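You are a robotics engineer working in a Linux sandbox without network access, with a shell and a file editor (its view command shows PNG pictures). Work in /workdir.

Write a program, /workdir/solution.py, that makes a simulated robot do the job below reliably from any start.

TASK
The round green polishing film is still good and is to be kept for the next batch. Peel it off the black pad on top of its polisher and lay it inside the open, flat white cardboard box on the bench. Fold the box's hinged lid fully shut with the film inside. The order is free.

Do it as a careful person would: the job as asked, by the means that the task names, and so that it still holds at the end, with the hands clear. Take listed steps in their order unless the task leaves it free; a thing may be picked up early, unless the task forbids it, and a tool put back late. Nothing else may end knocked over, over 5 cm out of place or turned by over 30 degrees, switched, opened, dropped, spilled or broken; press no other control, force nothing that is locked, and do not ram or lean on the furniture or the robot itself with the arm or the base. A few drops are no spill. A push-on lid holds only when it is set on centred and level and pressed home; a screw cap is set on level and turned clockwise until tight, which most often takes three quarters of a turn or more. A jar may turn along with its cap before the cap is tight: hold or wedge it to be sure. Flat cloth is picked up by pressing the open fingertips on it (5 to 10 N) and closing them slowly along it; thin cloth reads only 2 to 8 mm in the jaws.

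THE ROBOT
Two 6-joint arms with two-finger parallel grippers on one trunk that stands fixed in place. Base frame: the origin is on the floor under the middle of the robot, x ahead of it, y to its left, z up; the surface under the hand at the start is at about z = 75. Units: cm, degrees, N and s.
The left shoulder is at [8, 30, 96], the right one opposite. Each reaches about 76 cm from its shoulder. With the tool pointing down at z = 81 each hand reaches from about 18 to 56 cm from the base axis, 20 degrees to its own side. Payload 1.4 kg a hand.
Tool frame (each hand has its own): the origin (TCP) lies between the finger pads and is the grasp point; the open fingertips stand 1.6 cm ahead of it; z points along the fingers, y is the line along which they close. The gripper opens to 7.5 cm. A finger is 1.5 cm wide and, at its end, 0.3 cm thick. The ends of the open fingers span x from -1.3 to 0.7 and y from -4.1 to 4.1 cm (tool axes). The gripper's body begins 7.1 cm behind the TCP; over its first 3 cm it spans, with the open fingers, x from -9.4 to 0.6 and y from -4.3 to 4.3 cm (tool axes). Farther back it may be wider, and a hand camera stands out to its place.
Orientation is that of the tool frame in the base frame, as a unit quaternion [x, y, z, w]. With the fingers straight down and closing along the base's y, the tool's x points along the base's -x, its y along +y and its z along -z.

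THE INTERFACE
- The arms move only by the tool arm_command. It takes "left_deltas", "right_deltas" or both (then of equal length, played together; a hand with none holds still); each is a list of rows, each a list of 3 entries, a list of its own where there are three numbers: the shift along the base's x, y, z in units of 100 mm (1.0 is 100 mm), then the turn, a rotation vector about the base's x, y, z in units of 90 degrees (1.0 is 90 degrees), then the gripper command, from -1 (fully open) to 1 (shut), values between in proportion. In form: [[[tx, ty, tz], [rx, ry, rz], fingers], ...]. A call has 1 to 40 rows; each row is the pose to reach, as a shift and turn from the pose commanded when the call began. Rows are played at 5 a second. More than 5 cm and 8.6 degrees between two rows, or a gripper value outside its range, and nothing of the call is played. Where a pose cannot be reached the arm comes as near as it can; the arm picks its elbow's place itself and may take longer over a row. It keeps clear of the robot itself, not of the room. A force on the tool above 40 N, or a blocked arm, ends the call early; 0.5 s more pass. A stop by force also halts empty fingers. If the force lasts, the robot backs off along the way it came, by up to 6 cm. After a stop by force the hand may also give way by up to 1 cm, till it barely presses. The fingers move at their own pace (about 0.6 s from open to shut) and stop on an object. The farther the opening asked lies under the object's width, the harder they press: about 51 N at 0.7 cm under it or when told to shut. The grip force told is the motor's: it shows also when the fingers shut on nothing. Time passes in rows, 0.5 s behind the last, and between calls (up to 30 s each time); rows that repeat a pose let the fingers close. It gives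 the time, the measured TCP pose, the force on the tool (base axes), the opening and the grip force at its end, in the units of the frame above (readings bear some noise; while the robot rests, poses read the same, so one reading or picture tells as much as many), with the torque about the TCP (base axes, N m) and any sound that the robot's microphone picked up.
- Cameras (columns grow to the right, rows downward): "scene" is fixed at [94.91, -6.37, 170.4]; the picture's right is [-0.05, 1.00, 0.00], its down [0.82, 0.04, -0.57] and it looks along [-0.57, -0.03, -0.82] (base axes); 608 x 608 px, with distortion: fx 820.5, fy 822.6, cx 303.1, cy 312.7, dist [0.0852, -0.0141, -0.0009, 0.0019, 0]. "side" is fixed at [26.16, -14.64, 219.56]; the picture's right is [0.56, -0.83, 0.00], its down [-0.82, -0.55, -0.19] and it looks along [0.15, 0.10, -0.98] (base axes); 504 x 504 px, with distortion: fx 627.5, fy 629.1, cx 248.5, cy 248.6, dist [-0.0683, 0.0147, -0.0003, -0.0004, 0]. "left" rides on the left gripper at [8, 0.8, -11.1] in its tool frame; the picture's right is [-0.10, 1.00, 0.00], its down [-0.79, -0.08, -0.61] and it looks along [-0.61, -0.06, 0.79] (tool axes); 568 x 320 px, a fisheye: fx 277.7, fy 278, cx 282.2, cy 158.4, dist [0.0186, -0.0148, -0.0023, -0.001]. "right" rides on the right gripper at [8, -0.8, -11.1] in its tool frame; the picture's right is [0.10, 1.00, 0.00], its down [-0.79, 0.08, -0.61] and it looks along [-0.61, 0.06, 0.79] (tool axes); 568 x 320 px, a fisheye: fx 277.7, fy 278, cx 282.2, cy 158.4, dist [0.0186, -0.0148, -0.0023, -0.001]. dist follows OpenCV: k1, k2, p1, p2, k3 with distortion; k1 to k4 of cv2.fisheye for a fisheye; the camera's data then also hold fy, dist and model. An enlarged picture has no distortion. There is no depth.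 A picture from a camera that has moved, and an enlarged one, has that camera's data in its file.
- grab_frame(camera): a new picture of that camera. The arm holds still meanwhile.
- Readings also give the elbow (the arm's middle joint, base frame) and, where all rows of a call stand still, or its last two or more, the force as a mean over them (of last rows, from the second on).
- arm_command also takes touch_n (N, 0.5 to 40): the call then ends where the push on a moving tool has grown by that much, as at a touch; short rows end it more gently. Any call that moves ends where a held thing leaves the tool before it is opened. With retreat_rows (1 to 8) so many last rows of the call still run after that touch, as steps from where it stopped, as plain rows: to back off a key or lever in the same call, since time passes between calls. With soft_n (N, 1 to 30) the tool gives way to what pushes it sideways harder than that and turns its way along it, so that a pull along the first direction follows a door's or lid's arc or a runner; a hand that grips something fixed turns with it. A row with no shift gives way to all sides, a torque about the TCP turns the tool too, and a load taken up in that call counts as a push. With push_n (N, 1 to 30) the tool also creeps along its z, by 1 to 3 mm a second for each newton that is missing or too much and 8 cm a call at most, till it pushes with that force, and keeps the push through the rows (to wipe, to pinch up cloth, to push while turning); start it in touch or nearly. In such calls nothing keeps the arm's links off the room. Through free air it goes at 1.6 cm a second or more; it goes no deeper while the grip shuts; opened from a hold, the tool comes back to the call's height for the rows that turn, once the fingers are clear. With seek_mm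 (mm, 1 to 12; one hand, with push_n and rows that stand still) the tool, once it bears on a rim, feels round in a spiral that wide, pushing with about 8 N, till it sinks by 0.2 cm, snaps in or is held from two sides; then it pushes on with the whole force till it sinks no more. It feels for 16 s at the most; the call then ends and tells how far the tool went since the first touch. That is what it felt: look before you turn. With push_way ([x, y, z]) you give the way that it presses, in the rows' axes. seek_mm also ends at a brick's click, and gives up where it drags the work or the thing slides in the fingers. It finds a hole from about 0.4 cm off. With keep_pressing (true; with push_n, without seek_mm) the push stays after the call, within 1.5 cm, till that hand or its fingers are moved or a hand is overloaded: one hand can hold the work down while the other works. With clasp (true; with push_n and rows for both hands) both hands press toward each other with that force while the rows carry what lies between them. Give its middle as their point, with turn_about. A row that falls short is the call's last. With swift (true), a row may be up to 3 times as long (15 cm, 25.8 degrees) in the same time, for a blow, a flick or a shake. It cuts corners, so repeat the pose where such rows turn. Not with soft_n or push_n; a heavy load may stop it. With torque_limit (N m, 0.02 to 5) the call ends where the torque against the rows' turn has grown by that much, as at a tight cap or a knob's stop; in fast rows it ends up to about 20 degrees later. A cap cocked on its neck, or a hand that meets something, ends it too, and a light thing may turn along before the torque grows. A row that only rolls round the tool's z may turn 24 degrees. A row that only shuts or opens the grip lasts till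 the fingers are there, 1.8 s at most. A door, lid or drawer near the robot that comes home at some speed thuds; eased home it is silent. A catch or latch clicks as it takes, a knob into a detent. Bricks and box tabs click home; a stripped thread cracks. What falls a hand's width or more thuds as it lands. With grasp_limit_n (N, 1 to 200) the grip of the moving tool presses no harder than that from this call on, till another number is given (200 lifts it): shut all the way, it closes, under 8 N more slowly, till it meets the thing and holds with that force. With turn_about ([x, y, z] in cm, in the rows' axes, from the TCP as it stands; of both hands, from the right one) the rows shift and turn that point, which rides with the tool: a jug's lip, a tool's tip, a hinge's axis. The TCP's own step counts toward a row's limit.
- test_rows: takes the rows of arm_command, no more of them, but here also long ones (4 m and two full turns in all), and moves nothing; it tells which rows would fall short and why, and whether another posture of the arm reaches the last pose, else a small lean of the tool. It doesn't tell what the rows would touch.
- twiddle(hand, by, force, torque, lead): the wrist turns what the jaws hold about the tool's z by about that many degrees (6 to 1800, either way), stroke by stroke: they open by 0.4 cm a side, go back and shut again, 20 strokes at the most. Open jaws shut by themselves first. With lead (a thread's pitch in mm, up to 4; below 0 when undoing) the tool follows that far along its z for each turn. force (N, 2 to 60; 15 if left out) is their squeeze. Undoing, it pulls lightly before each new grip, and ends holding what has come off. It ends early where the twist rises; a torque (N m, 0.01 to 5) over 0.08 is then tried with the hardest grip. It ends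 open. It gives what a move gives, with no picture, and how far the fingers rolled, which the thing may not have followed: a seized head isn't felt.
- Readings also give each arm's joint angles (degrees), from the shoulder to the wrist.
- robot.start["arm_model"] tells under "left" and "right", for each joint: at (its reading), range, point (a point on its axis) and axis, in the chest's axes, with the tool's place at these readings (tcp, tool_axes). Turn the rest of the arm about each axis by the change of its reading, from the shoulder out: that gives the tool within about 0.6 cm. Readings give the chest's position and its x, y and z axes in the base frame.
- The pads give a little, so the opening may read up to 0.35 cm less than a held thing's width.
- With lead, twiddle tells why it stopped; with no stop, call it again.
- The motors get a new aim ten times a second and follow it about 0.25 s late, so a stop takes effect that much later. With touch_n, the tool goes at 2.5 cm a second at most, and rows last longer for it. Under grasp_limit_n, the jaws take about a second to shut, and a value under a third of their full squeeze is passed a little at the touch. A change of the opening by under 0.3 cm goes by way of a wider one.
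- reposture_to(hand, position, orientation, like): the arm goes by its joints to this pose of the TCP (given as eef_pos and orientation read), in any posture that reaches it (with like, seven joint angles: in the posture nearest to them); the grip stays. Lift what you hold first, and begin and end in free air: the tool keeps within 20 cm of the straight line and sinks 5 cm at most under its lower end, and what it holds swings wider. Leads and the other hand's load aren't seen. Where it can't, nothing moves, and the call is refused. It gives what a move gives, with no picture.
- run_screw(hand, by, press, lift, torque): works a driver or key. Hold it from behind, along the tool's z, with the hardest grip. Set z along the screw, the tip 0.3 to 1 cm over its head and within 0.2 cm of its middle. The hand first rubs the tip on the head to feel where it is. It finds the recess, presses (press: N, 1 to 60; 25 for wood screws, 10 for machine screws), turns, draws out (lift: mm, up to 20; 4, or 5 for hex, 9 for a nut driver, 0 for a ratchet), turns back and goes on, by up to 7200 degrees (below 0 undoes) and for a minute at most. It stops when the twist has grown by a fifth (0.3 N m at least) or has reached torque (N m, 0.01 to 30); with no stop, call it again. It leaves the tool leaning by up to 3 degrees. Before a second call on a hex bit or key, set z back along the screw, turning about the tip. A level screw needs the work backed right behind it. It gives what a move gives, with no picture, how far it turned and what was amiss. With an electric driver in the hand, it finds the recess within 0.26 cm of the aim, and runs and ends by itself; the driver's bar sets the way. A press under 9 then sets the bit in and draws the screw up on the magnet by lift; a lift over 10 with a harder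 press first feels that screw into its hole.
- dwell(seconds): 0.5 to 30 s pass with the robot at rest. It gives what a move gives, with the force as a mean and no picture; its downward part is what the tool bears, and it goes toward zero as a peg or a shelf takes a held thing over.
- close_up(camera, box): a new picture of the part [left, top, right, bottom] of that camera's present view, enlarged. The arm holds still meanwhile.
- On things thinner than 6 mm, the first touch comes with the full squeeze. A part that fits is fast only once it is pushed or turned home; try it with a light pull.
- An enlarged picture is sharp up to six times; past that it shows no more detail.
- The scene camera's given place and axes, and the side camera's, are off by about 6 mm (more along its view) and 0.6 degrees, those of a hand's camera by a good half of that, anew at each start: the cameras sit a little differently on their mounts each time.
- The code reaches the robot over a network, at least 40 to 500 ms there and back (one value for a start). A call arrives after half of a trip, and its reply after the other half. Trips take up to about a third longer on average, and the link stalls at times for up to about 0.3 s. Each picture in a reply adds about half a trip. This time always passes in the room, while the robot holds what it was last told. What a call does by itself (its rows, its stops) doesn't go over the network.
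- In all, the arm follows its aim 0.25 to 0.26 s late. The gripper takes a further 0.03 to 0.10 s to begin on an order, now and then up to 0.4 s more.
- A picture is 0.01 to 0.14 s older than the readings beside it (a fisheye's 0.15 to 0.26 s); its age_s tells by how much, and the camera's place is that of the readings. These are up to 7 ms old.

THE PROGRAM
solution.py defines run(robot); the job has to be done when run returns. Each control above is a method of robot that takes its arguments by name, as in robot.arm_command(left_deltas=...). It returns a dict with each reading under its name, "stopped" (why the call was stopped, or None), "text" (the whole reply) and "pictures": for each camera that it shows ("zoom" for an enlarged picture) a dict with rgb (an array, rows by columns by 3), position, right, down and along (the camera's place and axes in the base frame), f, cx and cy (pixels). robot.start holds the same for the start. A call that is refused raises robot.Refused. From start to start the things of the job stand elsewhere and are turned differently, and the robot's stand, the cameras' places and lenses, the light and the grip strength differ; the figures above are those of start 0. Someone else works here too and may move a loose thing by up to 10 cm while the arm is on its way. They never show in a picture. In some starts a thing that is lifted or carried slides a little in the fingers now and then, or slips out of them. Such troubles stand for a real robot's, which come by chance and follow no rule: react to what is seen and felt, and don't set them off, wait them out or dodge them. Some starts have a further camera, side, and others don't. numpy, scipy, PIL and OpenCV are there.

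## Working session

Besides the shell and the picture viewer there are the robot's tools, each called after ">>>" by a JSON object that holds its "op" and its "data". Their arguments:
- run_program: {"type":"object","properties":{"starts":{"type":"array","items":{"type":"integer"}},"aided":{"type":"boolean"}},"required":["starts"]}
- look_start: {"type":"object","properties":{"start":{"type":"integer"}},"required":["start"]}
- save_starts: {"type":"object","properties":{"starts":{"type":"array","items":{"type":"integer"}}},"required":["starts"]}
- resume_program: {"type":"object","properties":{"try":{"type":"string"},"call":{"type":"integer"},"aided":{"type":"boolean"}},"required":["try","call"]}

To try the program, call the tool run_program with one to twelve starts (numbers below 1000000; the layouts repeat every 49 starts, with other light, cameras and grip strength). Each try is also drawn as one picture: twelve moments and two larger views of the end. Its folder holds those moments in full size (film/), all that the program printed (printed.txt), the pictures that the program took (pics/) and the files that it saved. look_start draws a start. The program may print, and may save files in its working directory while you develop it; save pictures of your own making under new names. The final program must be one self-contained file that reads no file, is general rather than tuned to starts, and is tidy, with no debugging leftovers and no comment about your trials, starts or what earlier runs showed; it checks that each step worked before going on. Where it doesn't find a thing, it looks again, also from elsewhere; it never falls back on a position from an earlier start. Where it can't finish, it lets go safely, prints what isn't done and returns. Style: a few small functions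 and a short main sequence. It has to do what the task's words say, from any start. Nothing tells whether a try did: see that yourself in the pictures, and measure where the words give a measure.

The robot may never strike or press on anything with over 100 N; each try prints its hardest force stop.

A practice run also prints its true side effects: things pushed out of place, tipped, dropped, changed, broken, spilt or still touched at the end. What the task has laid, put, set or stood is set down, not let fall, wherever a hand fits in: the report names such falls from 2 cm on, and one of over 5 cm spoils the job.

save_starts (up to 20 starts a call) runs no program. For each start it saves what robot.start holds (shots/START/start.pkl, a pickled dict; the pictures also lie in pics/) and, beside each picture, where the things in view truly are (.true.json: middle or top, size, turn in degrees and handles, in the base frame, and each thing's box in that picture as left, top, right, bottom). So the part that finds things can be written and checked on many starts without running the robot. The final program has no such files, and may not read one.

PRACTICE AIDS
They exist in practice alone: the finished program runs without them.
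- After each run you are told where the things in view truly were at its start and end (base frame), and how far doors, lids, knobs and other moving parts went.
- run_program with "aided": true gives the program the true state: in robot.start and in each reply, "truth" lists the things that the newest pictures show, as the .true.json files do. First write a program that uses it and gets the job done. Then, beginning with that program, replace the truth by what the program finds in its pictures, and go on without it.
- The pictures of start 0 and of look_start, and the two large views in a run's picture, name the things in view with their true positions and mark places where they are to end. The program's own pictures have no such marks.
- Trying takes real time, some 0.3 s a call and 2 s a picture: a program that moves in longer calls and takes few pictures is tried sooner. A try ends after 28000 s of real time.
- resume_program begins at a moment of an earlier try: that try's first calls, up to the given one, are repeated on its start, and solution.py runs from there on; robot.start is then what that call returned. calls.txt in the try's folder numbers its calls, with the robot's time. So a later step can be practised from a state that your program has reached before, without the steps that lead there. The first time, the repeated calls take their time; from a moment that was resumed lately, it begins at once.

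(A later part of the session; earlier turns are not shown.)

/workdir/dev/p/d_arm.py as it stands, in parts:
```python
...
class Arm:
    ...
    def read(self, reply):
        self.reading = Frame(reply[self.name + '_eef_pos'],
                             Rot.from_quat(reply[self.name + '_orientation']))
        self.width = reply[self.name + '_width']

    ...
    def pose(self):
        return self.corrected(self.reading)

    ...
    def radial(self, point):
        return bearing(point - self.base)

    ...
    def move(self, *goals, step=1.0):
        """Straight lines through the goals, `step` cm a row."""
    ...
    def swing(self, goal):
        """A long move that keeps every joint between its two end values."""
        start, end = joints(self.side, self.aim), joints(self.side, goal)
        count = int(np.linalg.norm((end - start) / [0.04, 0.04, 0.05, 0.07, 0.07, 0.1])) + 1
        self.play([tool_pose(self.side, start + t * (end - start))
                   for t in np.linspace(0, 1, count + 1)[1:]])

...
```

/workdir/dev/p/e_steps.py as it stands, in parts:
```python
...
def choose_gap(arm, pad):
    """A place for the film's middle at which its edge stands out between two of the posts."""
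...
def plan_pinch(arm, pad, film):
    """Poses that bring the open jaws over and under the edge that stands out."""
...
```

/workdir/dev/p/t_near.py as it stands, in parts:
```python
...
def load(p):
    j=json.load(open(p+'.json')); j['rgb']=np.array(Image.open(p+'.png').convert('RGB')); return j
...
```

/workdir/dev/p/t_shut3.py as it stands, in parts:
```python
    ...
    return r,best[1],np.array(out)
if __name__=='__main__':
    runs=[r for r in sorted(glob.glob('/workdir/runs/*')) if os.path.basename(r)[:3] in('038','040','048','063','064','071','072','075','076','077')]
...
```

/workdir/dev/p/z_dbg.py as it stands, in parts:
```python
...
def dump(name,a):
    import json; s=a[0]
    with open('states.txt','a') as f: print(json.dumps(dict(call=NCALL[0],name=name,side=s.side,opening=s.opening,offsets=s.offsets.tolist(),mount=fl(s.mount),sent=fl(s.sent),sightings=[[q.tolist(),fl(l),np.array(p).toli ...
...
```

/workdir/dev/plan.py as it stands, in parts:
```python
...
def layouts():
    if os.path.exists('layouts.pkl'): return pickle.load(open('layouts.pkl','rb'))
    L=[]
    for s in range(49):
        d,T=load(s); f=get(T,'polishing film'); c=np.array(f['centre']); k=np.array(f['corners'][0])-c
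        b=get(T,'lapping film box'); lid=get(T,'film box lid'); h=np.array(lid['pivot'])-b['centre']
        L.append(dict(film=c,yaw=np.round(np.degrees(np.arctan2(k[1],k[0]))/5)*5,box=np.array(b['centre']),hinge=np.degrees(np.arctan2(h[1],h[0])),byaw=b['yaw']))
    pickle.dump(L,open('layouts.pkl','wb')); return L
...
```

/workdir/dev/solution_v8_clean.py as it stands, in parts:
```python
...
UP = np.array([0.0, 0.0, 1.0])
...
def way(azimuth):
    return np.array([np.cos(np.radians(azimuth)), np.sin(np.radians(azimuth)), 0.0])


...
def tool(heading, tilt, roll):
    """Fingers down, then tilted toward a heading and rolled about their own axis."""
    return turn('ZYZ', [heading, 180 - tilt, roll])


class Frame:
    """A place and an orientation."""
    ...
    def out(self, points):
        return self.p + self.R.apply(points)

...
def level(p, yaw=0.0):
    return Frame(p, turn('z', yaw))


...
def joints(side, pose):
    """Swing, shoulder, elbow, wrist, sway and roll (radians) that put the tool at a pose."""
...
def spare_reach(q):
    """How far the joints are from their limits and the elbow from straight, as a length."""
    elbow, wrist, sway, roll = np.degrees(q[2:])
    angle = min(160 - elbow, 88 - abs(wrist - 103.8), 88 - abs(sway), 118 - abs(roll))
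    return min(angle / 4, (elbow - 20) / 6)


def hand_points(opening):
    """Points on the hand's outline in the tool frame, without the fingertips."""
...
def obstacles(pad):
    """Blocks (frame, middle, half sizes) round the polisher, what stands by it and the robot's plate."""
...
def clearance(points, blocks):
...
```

```bash
cd /workdir/dev/p; cat b_see.py; cat t_sweep.py; cat x_hide.py; cat z_dbg.py z_opt.py; python3 t_sweep.py 2>&1 | tail -60
```

```text
# ---------------------------------------------------------------- seeing

class View:
    """A picture that can be sampled at points of the room; what is not seen reads NaN."""

    def __init__(self, picture, hand_error=None):
        self.picture, self.eye = picture, np.array(picture['position'], float)
        self.axes = np.array([picture['right'], picture['down'], picture['along']])
        self.focal = np.array([picture['f'], picture.get('fy', picture['f'])])
        self.centre = np.array([picture['cx'], picture['cy']])
        rgb = picture['rgb'].astype(np.float32)
        if hand_error:
            self.eye, self.axes = hand_error.out(self.eye), hand_error.R.apply(self.axes)
            rows, columns = np.indices(rgb.shape[:2])
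            shut_fingers = (rows - self.centre[1] + 0.13 * self.focal[1]
                            > 1.34 * np.abs(columns - self.centre[0]))
            rgb[shut_fingers] = np.nan
        self.grey, self.blue = rgb.mean(axis=2), rgb[..., 2]
        self.green = rgb[..., 1] - (rgb[..., 0] + rgb[..., 2]) / 2
        self.filmy = self.green + 0.2 * self.grey        # glare turns the green film white

    def pixels(self, points):
        pic = self.picture
        seen = (points - self.eye) @ self.axes.T
        off = np.hypot(seen[..., 0], seen[..., 1]) + 1e-9
        angle, k = np.minimum(np.arctan2(off, seen[..., 2]), 1.3), pic.get('dist', [0, 0])
        if pic.get('model') == 'fisheye':
            radius = angle * np.polyval([k[3], k[2], k[1], k[0], 1], angle**2)
        else:
            radius = np.tan(angle) * np.polyval([k[1], k[0], 1], np.minimum(np.tan(angle)**2, 1))
        return seen[..., :2] * (radius / off)[..., None] * self.focal + self.centre

    def sample(self, image, points):
        u, v = np.moveaxis(self.pixels(points), -1, 0)
        return ndimage.map_coordinates(image, [v, u], order=1, cval=np.nan)


def grid(frame, half, step):
    """Points of a square in the frame's plane, indexed [x, y]."""
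    ticks = np.arange(-half, half + step / 2, step)
    flat = np.array(np.meshgrid(ticks, ticks, [0.0], indexing='ij')).reshape(3, -1).T
    return frame.out(flat).reshape(len(ticks), len(ticks), 3)


def find_disc(view, middle, span, heights):
    """Where a level green disc of the film's size stands out most, and by how much."""
    radii = np.linalg.norm(grid(level([0, 0, 0]), 8, 0.5), axis=2)
    disc, ring = (radii < FILM_R) * 1.0, ((radii > FILM_R) & (radii < 8)) * 1.0
    found = []
    for z in heights:
        points = grid(level([middle[0], middle[1], z]), span + 8, 0.5)
        filmy = view.sample(view.filmy, points)
        inside, around = (
            cv2.filter2D(np.nan_to_num(filmy), -1, area)
            / np.maximum(cv2.filter2D(np.isfinite(filmy) * 1.0, -1, area), 0.6 * area.sum())
            for area in (disc, ring))
        score, points = (inside - np.maximum(around, 0))[16:-16, 16:-16], points[16:-16, 16:-16]
        best = np.unravel_index(score.argmax(), score.shape)
        found.append((score[best], points[best]))
    return max(found, key=lambda item: item[0])


def find_tray(view, expected):
    """The middle of the black tray under the pad, from its near rim on the lighter plate."""
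    spots = grid(level(expected), 7, 0.2)
    normals = np.array([way(bearing(view.eye - expected) + aside) for aside in range(-85, 86, 5)])
    light = np.log(np.where(view.green < 35, view.grey, np.nan) + 10)
    rings = [view.sample(light, spots[:, :, None] + (TRAY_R + off) * normals)
             for off in (-2.2, -0.3, 0.3, 0.8, 1.3)]
    step = np.nan_to_num(np.min(rings[2:], axis=0) - np.fmax(*rings[:2]))
    score = np.tanh(step / 0.6).mean(axis=2) + 0.08 * (np.linalg.norm(spots - expected, axis=2) < 1)
    return spots[np.unravel_index(score.argmax(), score.shape)]


def find_squares(view, middle, span, half, yaws, slack):
    """Level squares near `middle` whose sides lie on straight edges, the clearest first."""
    step, found = 0.2, []
    side, rim = int(round(half / step)), int(round(half / step)) + 5
    for yaw in yaws:
        points = grid(level(middle, yaw), span + rim * step, step)
        top, score = np.log(view.sample(view.grey, points) + 30), 0
        for axis in (0, 1):
            slope = np.tanh(np.nan_to_num(np.gradient(top, axis=axis)) / 0.03)
            lines = np.abs(ndimage.uniform_filter1d(slope, int(1.8 * side), axis=1 - axis))
            lines = np.sqrt(ndimage.maximum_filter1d(lines, int(2 * slack / step) + 1, axis=axis))
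            lines = ndimage.uniform_filter1d(lines, 5, axis=axis)
            score = score + np.roll(lines, side, axis) + np.roll(lines, -side, axis)
        score, points = score[rim:-rim, rim:-rim], points[rim:-rim, rim:-rim]
        best = np.unravel_index(score.argmax(), score.shape)
        found.append((score[best], level(points[best], yaw)))
    return [frame for _, frame in sorted(found, key=lambda item: -item[0])]


def edge_table(image, pixels, along, ridge):
    """How clearly the image steps down, or shows a thin bright line, across each outline point."""
    across = along[:, ::-1] * [-1, 1] / np.linalg.norm(along, axis=1)[:, None]
    patch = (pixels[:, None, None] + np.arange(-40, 40.1, 0.25)[:, None, None] * across[:, None, None]
             + np.linspace(-1, 1, 5)[:, None] * along[:, None, None])
    profile = ndimage.map_coordinates(image, [patch[..., 1], patch[..., 0]], order=1, cval=np.nan)
    profile = ndimage.gaussian_filter1d(profile.mean(axis=2), 2, axis=1)
    if ridge:
        outer, inner = (np.maximum(profile - np.roll(profile, shift, axis=1), 0) for shift in (-12, 12))
        strength = np.nan_to_num(np.sqrt(inner * (outer + 0.1 * inner)))
    else:
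        strength = np.nan_to_num(np.maximum(np.roll(profile, 4, 1) - np.roll(profile, -4, 1), 0))
    strength[:, :12] = strength[:, -12:] = 0
    return across, strength / (strength + 15)


def fit_outline(view, image, frame, points, tangents, doubt, ridge):
    """Shift and turn a frame, by about `doubt` cm, until its outline lies on the image's edges.

    Also gives how clearly each point of the outline was seen, from 0 to 1.
    """
    random, x = np.random.default_rng(0), np.zeros(6)
    spread, index = np.array([1, 1, 1, 2.5, 2.5, 2.5]) * doubt, np.arange(len(points))

    def placed(x):
        return Frame(frame.p + x[:3], Rot.from_rotvec(x[3:], degrees=True) * frame.R)

    for widest in (1.0, 0.2):
        pixels = view.pixels(placed(x).out(points))
        along = view.pixels(placed(x).out(points + tangents)) - pixels
        across, table = edge_table(image, pixels, along, ridge)
        slopes = np.array([((view.pixels(placed(x + 0.01 * unit).out(points)) - pixels) * across).sum(1)
                           for unit in np.eye(6)]) * 100 * table.any(axis=1)
        crowd = np.zeros((1, 6))
        for blur in np.geomspace(widest * 20, 0.2, 12):
            stiffness = slopes @ slopes.T / (len(points) * blur**2) + np.diag(1 / spread**2)
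            trials = random.multivariate_normal(np.zeros(6), np.linalg.inv(stiffness) / 3, 4000)
            crowd = np.vstack([crowd, crowd[random.integers(len(crowd), size=4000)] + trials])
            cells = np.clip(np.rint(4 * crowd @ slopes).astype(int) + 160, 0, 320)
            clear = ndimage.maximum_filter1d(table, 1 + 2 * int(blur), axis=1)[index, cells]
            order = np.argsort(0.004 * (((x + crowd) / spread)**2).sum(1) - clear.mean(1))
            crowd = crowd[order[:100]]
        x = x + crowd[0]
    return placed(x), clear[order[0]]


def find_film(view, near, span, rises, doubt, clarity=0.3):
    """The film, if its outline is seen within `span` of `near` and about one of `rises` above it."""
    score, disc = find_disc(view, near.p, span, near.p[2] + np.array(rises))
    normals = np.array([way(azimuth) for azimuth in range(0, 360, 6)])
    film, clear = fit_outline(view, view.filmy, Frame(disc, near.R), FILM_R * normals,
                              np.cross(UP, normals) * 0.3, doubt, False)
    return film if score > 15 and clear.mean() > clarity else None


def square(half, high):
    """Points and tangents round a level square."""
    normals = np.repeat([way(azimuth) for azimuth in range(0, 360, 90)], 12, axis=0)
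    tangents = np.cross(UP, normals)
    return half * normals + high * UP + np.tile(np.linspace(-6, 6, 12), 4)[:, None] * tangents, tangents / 2


def fit_box(view, frame):
    return fit_outline(view, view.grey, frame, *square(RIM_HALF, RIM_HIGH), 1.5, True)


def fit_shut_lid(view, frame):
    return fit_outline(view, view.blue, frame, *square(LID_HALF, 0), 1.5, False)


def fit_fingers(views, hand):
    """Where the shut fingers appear in the tool frame; they alone are dark in all the views."""
    corners = np.vstack([FINGER, FINGER[::-1] * [1, -1, 1]])
    points = np.linspace(corners[:-1], corners[1:], 19)[1::2].reshape(-1, 3)
    tangents = np.tile(np.diff(corners, axis=0), (9, 1))
    tangents *= 0.1 / np.linalg.norm(tangents, axis=1)[:, None]
    eye, brightest = hand.into(views[-1].eye), np.max([view.grey for view in views], axis=0)
    frame, clear = fit_outline(views[-1], -brightest, Frame(views[-1].eye, hand.R), points - eye,
                               tangents, 0.3, False)
    return hand.inverse().carry(Frame(frame.out(-eye), frame.R)), clear


def lid_vote(view, box):
    """1 if plain light card stands up at this box's hinge, -1 if not, 0 if that is hidden."""
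    lid = lid_frame(box, LID_OPEN)
    grey = view.sample(cv2.GaussianBlur(view.grey, (0, 0), 1.5),
                       grid(Frame(lid.out([5, 0, 0]), lid.R), 4, 0.25))
    rough = np.abs(grey - ndimage.convolve(grey, np.ones((7, 7)) / 49, mode='nearest'))
    card = (rough < 0.9) & (grey > 0.6 * np.nanpercentile(view.grey, 90))
    return np.mean((2.0 * card - 1) * np.isfinite(rough))
import pickle,sys
for f in ('a_head','b_see','c_plan','d_arm','e_steps'): exec(open(f+'.py').read())
L=pickle.load(open('../layouts.pkl','rb'))
class A(Arm):
    def __init__(s,side): s.side=side; s.base=np.array([6.,30*side,0]); s.offsets=np.zeros(6); s.sent=None; s.path=[]
    def play(s,poses): s.path=poses; s.sent=poses[-1]
g=np.array([(x,0,z) for x in np.arange(-6,6.1,.75) for z in np.arange(-6,6.1,.75) if np.hypot(x,z)<6.4])+[0,0,6.4]
def film_pts(pose):
    p=pose.out(g)-np.outer((g[:,2]/12.8)**2*5+(g[:,0]/6.35)**2*.8,UP); p[:,2]=np.maximum(p[:,2],101.9); return p
def posts(pad): return obstacles(pad)[8:]
def rep(a,pad): return '%4.1f/%3.1f'%(clearance(np.vstack([film_pts(p) for p in a.path]),posts(pad)),min(spare_reach(joints(a.side,p)) for p in a.path))
seen=set()
for k,l in (L.items() if isinstance(L,dict) else enumerate(L)):
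    key=(*np.round(l['film'][:2]),round(l['yaw']/5))
    if key in seen: continue
    seen.add(key)
    pad=level(l['film'],l['yaw']); a=A(1 if pad.p[1]>0 else -1); box=np.r_[l['box'][:2],76.4]
    goal=choose_gap(a,pad); film=level(pad.p+.85*(goal-pad.p)); clear,near,before,pinch=plan_pinch(a,pad,film)
    sk=(pinch.R.as_euler('ZYZ',degrees=True)[0]-pad.yaw+45)%90-45
    s='%2d gap%4.0f sk%3.0f'%(k,bearing(pad.into(goal))%360,sk)
    a.sent=pinch; a.move(pinch.shifted(4*UP)); s+=' | old '+rep(a,pad); a.move(clear); s+=' '+rep(a,pad); look_out(a,a.radial(pad.p)); s+=' '+rep(a,pad); look_down(a,box); s+=' '+rep(a,pad)
    a.sent=pinch; a.move(pinch.shifted(4*UP)); a.move(clear.shifted(8*UP)); s+=' | new '+rep(a,pad); look_out(a,a.radial(pad.p)); s+=' '+rep(a,pad)
    print(s)
_fb=find_box
def find_box(arm,pad,last=None):
    if arm.holds:
        look_down(arm,last.p); print('forced: hidden; last',last.p.round(1),round(last.yaw),'seen now',_fb(arm,pad,last).p.round(1) if MODE==2 else '')
        if MODE==1: raise GiveUp('forced trouble')
        return last
    return _fb(arm,pad,last)
_run=run
def run(robot):
    global MODE
    MODE=int(abs(robot.start['left_eef_pos'][0])*100)%2
    print('mode',MODE); _run(robot)


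# ---- development hooks
import inspect, traceback
np.set_printoptions(precision=2,suppress=True,linewidth=200)
def log(*a):
    with open('log.txt','a') as f: print(*a,file=f)
TRUTH={}; NCALL=[0]
def tru():
    f,b,l=(TRUTH.get(n) for n in ('polishing film','lapping film box','film box lid'))
    s=''
    if f: s+=' film %s top %s'%(f['centre'],f['top_z'])
    if b: s+=' box %s yaw %s tilt %s'%(b['centre'],b['yaw'],b['tilt'])
    if l and b: s+=' hinge %.0f lid %s'%(bearing(np.array(l['pivot'])-b['centre']),l['now'])
    if f and l and b and f['centre'][2]<80: s+=' inbox %s'%level(b['centre'],bearing(np.array(l['pivot'])-b['centre'])).into(np.array(f['centre']))
    return s and 'TRUE'+s
def _hook(robot):
    for t in robot.start.get('truth',[]): TRUTH.setdefault(t['name'],t)
    for n in ('arm_command','grab_frame','close_up','dwell'):
        def wrap(fn,n):
            def f(**k):
                o=fn(**k); NCALL[0]+=1
                for t in o.get('truth',[]) or []:
                    if t['name'] in ('polishing film','lapping film box','film box lid'): TRUTH[t['name']]=t
                if n=='arm_command':
                    extra=[l for l in o['text'].split('\n') if not l.startswith(('left_','right_','t:','chest','right joints','left joints','stopped','truth'))]
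                    if extra or o['stopped']: log('   !!',o['stopped'],extra)
                return o
            return f
        setattr(robot,n,wrap(getattr(robot,n),n))
_read=Arm.read
def _r(s,o):
    _read(s,o); s.o=o
Arm.read=_r
_play=Arm.play
def _p(s,poses,**k):
    try: _play(s,poses,**k)
    finally:
        o=s.o; st=[f for f in inspect.stack()[1:] if f.function not in ('move','swing','grip','_p','play')]
        fr=st[1] if st[0].function in ('settle','press','drag') else st[0]
        cl=min(clearance(p.out(hand_points(s.opening)),obstacles(PADS[-1])) for p in poses) if PADS else 9; el=min(np.degrees(joints(s.side,p)[2]-s.offsets[2]) for p in poses)
        log('#%d %s:%d%s'%(NCALL[0],fr.function,fr.lineno,'+'*(fr is not st[0])),s.name[0],'t',o['t'],'cmd',poses[-1].p,'lag',s.pose.p-poses[-1].p,'dR',(s.pose.R*poses[-1].R.inv()).as_rotvec(degrees=True).round(1),'w',s.width,'F',np.array(o[s.name+'_wrist_force']),'cl %.1f el %.0f'%(cl,el))
        if any(k in SRC(fr) for k in SHOTS): snap(s)
Arm.play=_p
SHOTS=[]; PADS=[]
def SRC(fr): return (fr.code_context or [''])[0]
def snap(s):
    s.robot.grab_frame(camera=s.name); v=SCENE[0]; X=s.pose.out(TIP*2); u,w=v.pixels(X); Q=12*v.focal[0]/np.linalg.norm(X-v.eye)
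    s.robot.close_up(camera='scene',box=[int(max(0,u-Q)),int(max(0,w-Q)),int(min(608,u+Q)),int(min(608,w+Q))]); log('      snap',tru())
SCENE=[]
def show(x):
    if isinstance(x,Frame): return '<%s yaw %.1f tilt %s>'%(x.p,x.yaw,np.degrees(x.R.apply(UP)[:2]).round(1))
    if isinstance(x,View): return 'view'
    if isinstance(x,tuple): return ' '.join(show(y) for y in x)
    if isinstance(x,np.ndarray) and x.size>8: return 'clear %.2f %s'%(x.mean(),x[:len(x)//4*4].reshape(4,-1).mean(1))
    if isinstance(x,(float,np.floating)): return '%.2f'%x
    return str(x)
STEPS=('slide_film','peel_film','lay_film','fold_lid','centre_film','find_box','shut_lid')
def fl(f): return [f.p.tolist(),f.R.as_quat().tolist()]
def unfl(x): return Frame(x[0],Rot.from_quat(x[1]))
def dump(name,a):
    import json; s=a[0]
    with open('states.txt','a') as f: print(json.dumps(dict(call=NCALL[0],name=name,side=s.side,opening=s.opening,offsets=s.offsets.tolist(),mount=fl(s.mount),sent=fl(s.sent),sightings=[[q.tolist(),fl(l),np.array(p).tolist(),[min(x,1e9) for x in d]] for q,l,p,d in s.sightings],args=[fl(x) if isinstance(x,Frame) else x.tolist() for x in a[1:] if isinstance(x,(Frame,np.ndarray))])),file=f)
def undump(robot,d):
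    s=Arm(robot,d['side']); s.opening=d['opening']; s.offsets=np.array(d['offsets']); s.mount=unfl(d['mount']); s.sent=unfl(d['sent'])
    s.sightings=[(np.array(q),unfl(l),np.array(p),dd) for q,l,p,dd in d['sightings']]; return s,[unfl(x) if len(x)==2 else np.array(x) for x in d['args']]
def _trace(name,truth=False):
    fn=globals()[name]
    def f(*a,**k):
        if a and isinstance(a[0],Arm) and name in STEPS: dump(name,a)
        r=fn(*a,**k); log('   #%d %s ->'%(NCALL[0],name),show(r),tru() if truth else '')
        if name in ('find_pad','calibrate'): PADS.append(r[0] if isinstance(r,tuple) else r)
        return r
    globals()[name]=f
for _n in ('find_tray','fit_box','fit_shut_lid','find_film','lid_vote','find_disc','fit_fingers','film_clings'): _trace(_n)
for _n in ('find_pad','find_box','slide_film','peel_film','lay_film','sight_filled_box','follow_box','draw_film','fold_lid','sight_film','on_bench','lid_is_shut','centre_film','calibrate'):
    if _n in globals(): _trace(_n,True)
_fo=fit_outline
def fit_outline(view,image,*a):
    r=_fo(view,image,*a)
    if image is view.filmy: log('   fit_film ->',show(r))
    return r
_bo=ndimage.binary_opening
def _bo2(*a):
    r=_bo(*a); log('   cling score %.3f'%r.mean(),tru()); return r
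ndimage.binary_opening=_bo2
_learn=Arm.learn
def _l(s,*a):
    r=_learn(s,*a); log('   offsets',np.degrees(s.offsets).round(1)); return r
Arm.learn=_l
_choose=choose
def choose(arm,options,blocks,opening=0.0):
    r=_choose(arm,options,blocks,opening); pen=[o[0] for o in options if o[1] is r][0]
    z=r[0].R.apply(UP)
    log('   choose pen %.2f reach %.1f clear %.1f heading %.0f tilt %.0f q %s'%(pen,min(spare_reach(joints(arm.side,p)-arm.offsets) for p in r),clearance(np.vstack([p.out(hand_points(opening)) for p in r]),blocks),bearing(z),np.degrees(np.arccos(-z[2])),np.degrees(joints(arm.side,r[0])).round()))
    return r
_run=run
def run(robot):
    _hook(robot); log(tru())
    if 'scene' in robot.start['pictures']: SCENE.append(View(robot.start['pictures']['scene']))
    try: _run(robot)
    except Exception: log(traceback.format_exc()); print(traceback.format_exc().strip().split('\n')[-1])
    log('END',tru())
SHOTS=[]
 0 gap 180 sk 15 | old  1.7/8.1  0.7/8.1  0.1/8.3  1.8/8.4 | new  1.9/8.1  2.2/8.3
 1 gap 180 sk-15 | old  1.5/8.3  0.2/8.3 -0.9/8.4  1.3/8.4 | new  1.9/8.3  0.2/8.4
 5 gap 180 sk-15 | old  1.5/8.4  0.2/8.5 -0.3/8.4  4.5/8.3 | new  1.9/7.1  2.1/7.4
 7 gap 180 sk-15 | old  1.5/9.1  0.2/9.2 -1.2/8.4 -0.7/8.4 | new  1.9/9.2 -1.2/8.4
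 9 gap 180 sk 15 | old  1.7/7.9  0.7/7.9 -0.0/8.1  1.4/8.4 | new  1.9/7.9  0.3/8.1
10 gap  90 sk 15 | old  1.0/9.2  0.9/7.7 -1.3/8.1 -0.9/8.4 | new  1.0/3.2 -1.1/3.5
15 gap 180 sk 15 | old  1.7/8.2  0.7/8.5 -0.0/8.4  2.1/8.4 | new  1.9/6.7  2.3/7.1
16 gap  90 sk 15 | old  1.0/2.1  0.9/2.4 -1.4/3.9  1.3/8.2 | new  1.0/-3.3 -1.3/-3.0
17 gap 180 sk 15 | old  1.7/8.4  0.7/8.4 -0.7/8.4  1.8/8.4 | new  1.9/8.4  0.2/8.4
19 gap 270 sk-15 | old  1.2/3.9  0.9/4.1 -1.4/4.8 -0.7/8.0 | new  1.2/-3.3 -1.3/-3.0
21 gap 180 sk 15 | old  1.7/8.9  0.7/8.9 -0.8/8.4  2.4/8.3 | new  1.9/8.4  0.4/8.4
22 gap 180 sk 15 | old  1.7/9.4  0.7/9.5 -1.0/8.4 -1.2/8.4 | new  1.9/9.4 -1.0/8.4
23 gap 180 sk-15 | old  1.5/8.7  0.2/8.8 -0.9/8.4  2.0/8.4 | new  1.9/8.8  0.0/8.4
24 gap  90 sk 15 | old  1.0/3.7  0.9/4.0 -1.2/5.7  0.9/8.1 | new  1.0/-1.1 -1.1/-0.8
32 gap 180 sk-15 | old  1.5/7.5  0.2/7.5  0.3/7.7  3.2/8.4 | new  1.9/7.5  2.1/7.7
44 gap 180 sk 15 | old  1.7/7.1  0.7/7.1  0.5/7.2  3.7/8.4 | new  1.9/7.1  2.6/7.2
46 gap  90 sk 30 | old  1.1/4.9  0.2/5.2 -1.3/6.9  1.1/8.1 | new  1.2/1.7 -1.2/2.0
48 gap 180 sk 15 | old  1.7/8.7  0.7/8.8 -1.0/8.4 -0.8/8.5 | new  1.9/8.8 -1.0/8.4
```

```bash
cd /workdir/dev; ls /workdir | tail -30
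```

```text
dev
pics
runs
shots
solution.py
start0
```

```bash
cd /workdir/dev/p; cat > t_sweep2.py <<'EOF'
import pickle,sys
for f in ('a_head','b_see','c_plan','d_arm','e_steps'): exec(open(f+'.py').read())
L=pickle.load(open('../layouts.pkl','rb'))
class A(Arm):
    def __init__(s,side): s.side=side; s.base=np.array([6.,30*side,0]); s.offsets=np.zeros(6); s.sent=None; s.path=[]
    def play(s,poses): s.path=poses; s.sent=poses[-1]
g=np.array([(x,0,z) for x in np.arange(-6,6.1,1.) for z in np.arange(-6,6.1,1.) if np.hypot(x,z)<6.4])+[0,0,6.4]
def film_pts(pose):
    p=pose.out(g)-np.outer((g[:,2]/12.8)**2*5+(g[:,0]/6.35)**2*.8,UP); p[:,2]=np.maximum(p[:,2],101.9); return p
def posts(pad): return obstacles(pad)[8:]
def rep(a,pad): return clearance(np.vstack([film_pts(p) for p in a.path]),posts(pad)),min(spare_reach(joints(a.side,p)) for p in a.path)
import os
if os.path.exists('../sweep_cases.pkl'):
    C=[(k,level(pp,yaw),side,box,Frame(cp,Rot.from_quat(cq))) for k,pp,yaw,side,box,cp,cq in pickle.load(open('../sweep_cases.pkl','rb'))]
else:
    seen=set(); C=[]
    for k,l in (L.items() if isinstance(L,dict) else enumerate(L)):
        key=(*np.round(l['film'][:2]),round(l['yaw']/5))
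        if key in seen: continue
        seen.add(key)
        pad=level(l['film'],l['yaw']); a=A(1 if pad.p[1]>0 else -1); box=np.r_[l['box'][:2],76.4]
        goal=choose_gap(a,pad); film=level(pad.p+.85*(goal-pad.p)); clear,near,before,pinch=plan_pinch(a,pad,film)
        C.append((k,pad,a.side,box,clear))
    pickle.dump([(k,pad.p,pad.yaw,side,box,c.p,c.R.as_quat()) for k,pad,side,box,c in C],open('../sweep_cases.pkl','wb'))
if __name__=='__main__':
    for k,pad,side,box,clear in C:
        print(k,pad.p.round(1),round(pad.yaw),'radial',round(np.linalg.norm((pad.p-[6,30*side,0])[:2]),1),'clear',clear.p.round(1),clear.R.as_euler('ZYZ',degrees=True).round(),np.degrees(joints(side,clear)).round())
    for up,tilt,back in product((0,4,6,8,10),(72,82,90,100),(0,3)):
        res=[]
        for k,pad,side,box,clear in C:
            a=A(side); a.sent=clear; h,_,r=clear.R.as_euler('ZYZ',degrees=True)
            a.move(Frame(clear.p+up*UP-back*way(a.radial(clear.p)),tool(h,tilt,r))); res.append(rep(a,pad)+(film_pts(a.sent)[:,2].min(),))
        res=np.array(res); print(up,tilt,back,res.min(0).round(1),[C[i][0] for i in res.argmin(0)])
EOF
python3 t_sweep2.py
```

```text
0 [ 71.8  -6.9 101.9] 0 radial 69.7 clear [ 53.9 -10.6 112.5] [ 15. 108. -90.] [ 32.  84.  89. 104.  16. -85.]
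1 [ 66.8   8.1 101.9] 0 radial 64.6 clear [ 48.9  11.8 112.5] [-15. 108.  90.] [-35.  94.  99. 104. -19.  84.]
5 [ 71.8   3.1 101.9] 0 radial 71.1 clear [ 53.9   6.8 112.5] [-15. 108.  90.] [-37.  79.  83. 105. -20.  83.]
7 [ 61.8   3.1 101.9] 0 radial 61.9 clear [ 43.9   6.8 112.5] [-15. 108.  90.] [-47.  95. 100. 107. -31.  79.]
9 [ 66.8 -11.9 101.9] 0 radial 63.4 clear [ 48.9 -15.6 112.5] [ 15. 108. -90.] [ 29.  99. 103. 104.  13. -86.]
10 [ 62.8  31.7 101.9] 45 radial 56.8 clear [ 47.5  41.7 112.7] [-30. 114. -90.] [ 37.  76.  68. 147.  57. -46.]
15 [ 71.8  -1.9 101.9] 0 radial 71.5 clear [ 53.9  -5.6 112.5] [ 15. 108. -90.] [ 38.  77.  81. 106.  22. -83.]
16 [ 76.9  24.6 101.9] 45 radial 71.1 clear [ 61.6  34.6 112.7] [-30. 114. -90.] [ 20.  56.  42. 138.  44. -64.]
17 [ 66.8  -6.9 101.9] 0 radial 65.0 clear [ 48.9 -10.6 112.5] [ 15. 108. -90.] [ 36.  93.  98. 104.  20. -83.]
19 [ 74.1 -27.4 101.9] -45 radial 68.1 clear [ 58.8 -37.4 112.7] [ 30. 114.  90.] [-24.  60.  48. 139. -48.  61.]
21 [ 66.8  -1.9 101.9] 0 radial 67.0 clear [ 48.9  -5.6 112.5] [ 15. 108. -90.] [ 43.  86.  90. 105.  26. -81.]
22 [ 60.  -48.6 101.9] -45 radial 57.1 clear [ 44.7 -38.6 112.5] [-30. 108. -90.] [  7. 105. 107. 110.  35. -77.]
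23 [ 66.8   3.1 101.9] 0 radial 66.5 clear [ 48.9   6.8 112.5] [-15. 108.  90.] [-41.  87.  92. 105. -25.  81.]
24 [ 76.9  17.6 101.9] 45 radial 72.0 clear [ 61.6  27.6 112.7] [-30. 114. -90.] [ 11.  62.  53. 130.  37. -70.]
32 [ 71.8  13.1 101.9] 0 radial 67.9 clear [ 53.9  16.8 112.5] [-15. 108.  90.] [-23.  90.  95. 103.  -8.  88.]
44 [ 71.8 -16.9 101.9] 0 radial 67.1 clear [ 53.9 -20.6 112.5] [ 15. 108. -90.] [ 17.  93.  98. 103.   2. -89.]
46 [ 76.9  31.7 101.9] 45 radial 70.9 clear [ 60.2  38.2 112.7] [-15. 114. -90.] [ 22.  67.  61. 125.  33. -73.]
48 [ 61.8  -6.9 101.9] 0 radial 60.4 clear [ 43.9 -10.6 112.5] [ 15. 108. -90.] [ 42. 101. 105. 106.  26. -81.]
0 72 0 [  0.2   4.8 103.9] [5, 16, 0]
0 72 3 [ -0.3   4.8 103.9] [10, 16, 0]
0 82 0 [  0.6   5.1 106. ] [32, 10, 0]
0 82 3 [1.00e-01 4.70e+00 1.06e+02] [1, 10, 0]
0 90 0 [  0.5   4.7 107.8] [5, 10, 0]
0 90 3 [  0.4   4.3 107.8] [5, 10, 0]
0 100 0 [  0.7   1.  109.9] [32, 10, 0]
0 100 3 [  0.6   0.4 109.9] [7, 10, 0]
4 72 0 [  0.6   3.5 107.9] [32, 16, 0]
4 72 3 [  0.6   4.1 107.9] [5, 16, 0]
4 82 0 [  0.9   4.4 110. ] [32, 16, 0]
4 82 3 [  0.8   4.7 110. ] [46, 16, 0]
4 90 0 [  1.1   4.7 111.8] [32, 10, 0]
4 90 3 [  0.9   4.3 111.8] [10, 10, 0]
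4 100 0 [  1.3   1.  113.9] [46, 10, 0]
4 100 3 [  1.    0.4 113.9] [10, 10, 0]
6 72 0 [  0.7   2.1 109.9] [32, 16, 0]
6 72 3 [  0.6   3.9 109.9] [7, 16, 0]
6 82 0 [  0.9   4.1 112. ] [32, 16, 0]
6 82 3 [  0.8   4.4 112. ] [46, 16, 0]
6 90 0 [  1.    4.5 113.8] [32, 16, 0]
6 90 3 [  0.9   4.3 113.8] [46, 10, 0]
6 100 0 [  1.3   1.  115.9] [32, 10, 0]
6 100 3 [  1.1   0.4 115.9] [10, 10, 0]
8 72 0 [  0.7   0.  111.9] [32, 16, 0]
8 72 3 [  0.7   3.1 111.9] [7, 16, 0]
8 82 0 [  0.9   3.9 114. ] [32, 16, 0]
8 82 3 [  0.8   4.1 114. ] [7, 16, 0]
8 90 0 [  1.    4.2 115.8] [32, 16, 0]
8 90 3 [  0.9   4.3 115.8] [46, 10, 0]
8 100 0 [  1.2   1.  117.9] [5, 10, 0]
8 100 3 [  1.    0.4 117.9] [46, 10, 0]
10 72 0 [  0.7  -3.3 113.9] [32, 16, 0]
10 72 3 [  0.7   1.3 113.9] [7, 16, 0]
10 82 0 [  0.9   3.5 116. ] [32, 16, 0]
10 82 3 [  0.8   3.9 116. ] [7, 16, 0]
10 90 0 [  1.    4.  117.8] [32, 16, 0]
10 90 3 [  0.9   4.2 117.8] [46, 16, 0]
10 100 0 [  1.1   1.  119.9] [32, 10, 0]
10 100 3 [  1.    0.4 119.9] [46, 10, 0]
```

```bash
cd /workdir/dev/p; cat ../widths.py; cat > t_wnoise.py <<'EOF'
import glob,re,numpy as np
A=[];B=[];M=[]
for f in sorted(glob.glob('/workdir/runs/0[678]*/log.txt')):
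    w=[float(m.group(1)) for l in open(f) if ' lay_film:' in l[:30] or 'look_down' in l[:30] or 'look_out' in l[:30] for m in [re.search(r' w ([\d.]+) ',l)] if m]
    w=np.array([x for x in w if 0.06<x<0.3])
    if len(w)>8: A+=list(w[:-1]-w.mean()); B+=list(w[1:]-w.mean()); M.append(w.mean())
print(len(M),'runs; mean of means %.3f sd of means %.3f; within sd %.3f; lag-1 corr %.2f'%(np.mean(M),np.std(M),np.std(A),np.corrcoef(A,B)[0,1]), 'min mean',min(M))
EOF
python3 t_wnoise.py
```

```text
import glob,re,numpy as np,os,collections
H=[];E=[];rows=[]
for f in sorted(glob.glob('runs/*/log.txt')):
    if not ('030'<=f[5:8]): continue
    h=[];e=[]
    for line in open(f):
        m=re.match(r'#\d+ (\w+):\d+.* w (\S+) F',line)
        if not m: continue
        w=float(m[2])
        if m[1]=='lay_film': h.append(w)
        if m[1] in('slide_film','look_at_pad','fold_lid') and w<1: e.append(w)
    if h: rows.append((np.mean(h),np.min(h),np.max(e) if e else 0,np.mean(e) if e else 0,f[5:-8])); H+=h
    E+=e
print('held',sorted(collections.Counter(np.round(H,2).tolist()).items()))
print('empty',sorted(collections.Counter(np.round(E,2).tolist()).items()))
for r in sorted(rows)[:8]: print(np.round(r[:4],3),r[4])
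print(len(rows),np.percentile([r[0] for r in rows],[5,25,50,75,95]))
46 runs; mean of means 0.145 sd of means 0.017; within sd 0.002; lag-1 corr 0.13 min mean 0.11
```

```bash
cd /workdir/dev/p; cat > t_sweep3.py <<'EOF'
exec(open('t_sweep2.py').read().split("if __name__")[0])
np.set_printoptions(precision=1,suppress=True,linewidth=200)
import collections
cnt=collections.defaultdict(list)
for k,l in (L.items() if isinstance(L,dict) else enumerate(L)): cnt[(*np.round(l['film'][:2]),round(l['yaw']/5))].append(k)
print({v[0]:v for v in cnt.values()})
def ld(arm,spot,s):
    far = np.linalg.norm((spot - arm.base)[:2]) + 2
    reach, beyond = min(far, 45), np.clip(far - 45, 0, 20)
    heading = arm.radial(spot) + s * np.degrees(9 / reach)
    arm.swing(Frame(arm.base + reach * way(heading) + (104 + 0.5 * beyond) * UP, tool(heading, 38 + 1.3 * beyond, 90 * s)))
def film_pts(pose): return pose.out(g)-np.outer((g[:,2]/12.8)**2*5+(g[:,0]/6.35)**2*.8,UP)
def rep2(a,pad):
    return (clearance(np.vstack([film_pts(p) for p in a.path]),obstacles(pad)),min(spare_reach(joints(a.side,p)) for p in a.path),clearance(np.vstack([p.out(hand_points(0)) for p in a.path]),obstacles(pad)))
for reach,z,tilt in [(36,113,62),(30,116,70),(28,116,62),(26,114,62),(30,118,80),(26,116,75),(24,112,55)]:
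    res=[]
    for k,pad,side,box,clear in C:
        a=A(side); a.sent=clear; h,_,r=clear.R.as_euler('ZYZ',degrees=True); s=np.sign(r)
        a.move(Frame(clear.p+6*UP,tool(h,90,r))); hd=a.radial(pad.p)
        a.swing(Frame(a.base+reach*way(hd)+z*UP,tool(hd,tilt,90*s))); r1=rep2(a,pad); c=a.sent; rr=[]
        for kk in [v for v in cnt.values() if v[0]==k][0]:
            a.sent=c; ld(a,np.r_[L[kk]['box'][:2],76.4],s); rr.append(rep2(a,pad))
        res.append((*r1,*np.min(rr,0)))
    res=np.array(res); print(reach,z,tilt,res.min(0),[C[i][0] for i in res.argmin(0)],'film in look_down',res[:,3])
EOF
python3 t_sweep3.py
```

```text
{0: [0, 2, 3, 4, 6, 8, 11, 12, 14, 18, 20, 25, 31, 33, 34, 38, 39, 40, 42], 1: [1], 5: [5, 13, 28, 36, 37, 41, 43], 7: [7, 45, 47], 9: [9, 35], 10: [10], 15: [15, 26, 30], 16: [16], 17: [17], 19: [19], 21: [21, 29], 22: [22], 23: [23, 27], 24: [24], 32: [32], 44: [44], 46: [46], 48: [48]}
36 113 62 [-1.1  5.3  6.4 -2.   8.   5.8] [19, 10, 24, 22, 19, 10] film in look_down [-1.5 -0.6 -1.5 -1.5 -1.5 -0.8 -1.5  3.5 -1.5  0.5 -1.3 -2.  -1.5  4.  -1.   0.1  3.3 -1.2]
30 116 70 [-0.1  5.2  8.9 -1.5  8.   7.6] [10, 10, 10, 0, 19, 0] film in look_down [-1.5 -0.6 -1.5 -1.5 -1.5 -0.9 -1.5  6.9 -1.5  4.3 -1.3 -1.5 -1.5  6.1 -1.   0.2  7.2 -1.2]
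28 116 62 [-0.4  5.2  8.9 -1.5  8.   7.6] [10, 10, 10, 0, 19, 0] film in look_down [-1.5 -0.6 -1.5 -1.5 -1.5 -1.1 -1.5  7.8 -1.5  5.9 -1.3 -1.5 -1.5  4.5 -1.   0.2  8.8 -1.2]
26 114 62 [-0.9  5.1  8.9 -1.5  8.   7.6] [10, 10, 10, 0, 19, 0] film in look_down [-1.5 -0.6 -1.5 -1.5 -1.5 -0.9 -1.5  7.5 -1.5  7.2 -1.3 -1.5 -1.5  3.9 -1.   0.2 10.1 -1.2]
30 118 80 [ 3.8  5.2  8.9 -1.5  7.8  7.6] [10, 10, 10, 0, 19, 0] film in look_down [-1.5 -0.6 -1.5 -1.5 -1.5  1.6 -1.5  6.9 -1.5  5.7 -1.3 -1.5 -1.5  7.2 -1.   0.2  7.6 -1.2]
26 116 75 [ 2.2  5.1  8.9 -1.5  8.   7.6] [10, 10, 10, 0, 19, 0] film in look_down [-1.5 -0.6 -1.5 -1.5 -1.5  0.  -1.5  8.2 -1.5  7.  -1.3 -1.5 -1.5  5.3 -1.   0.2  9.6 -1.2]
24 112 55 [-0.9  5.1  8.8 -1.5  8.   7.6] [10, 10, 10, 0, 19, 0] film in look_down [-1.5 -0.6 -1.5 -1.5 -1.5  0.4 -1.5  8.1 -1.5  8.1 -1.3 -1.5 -1.5  5.  -1.   0.2 10.8 -1.2]
```

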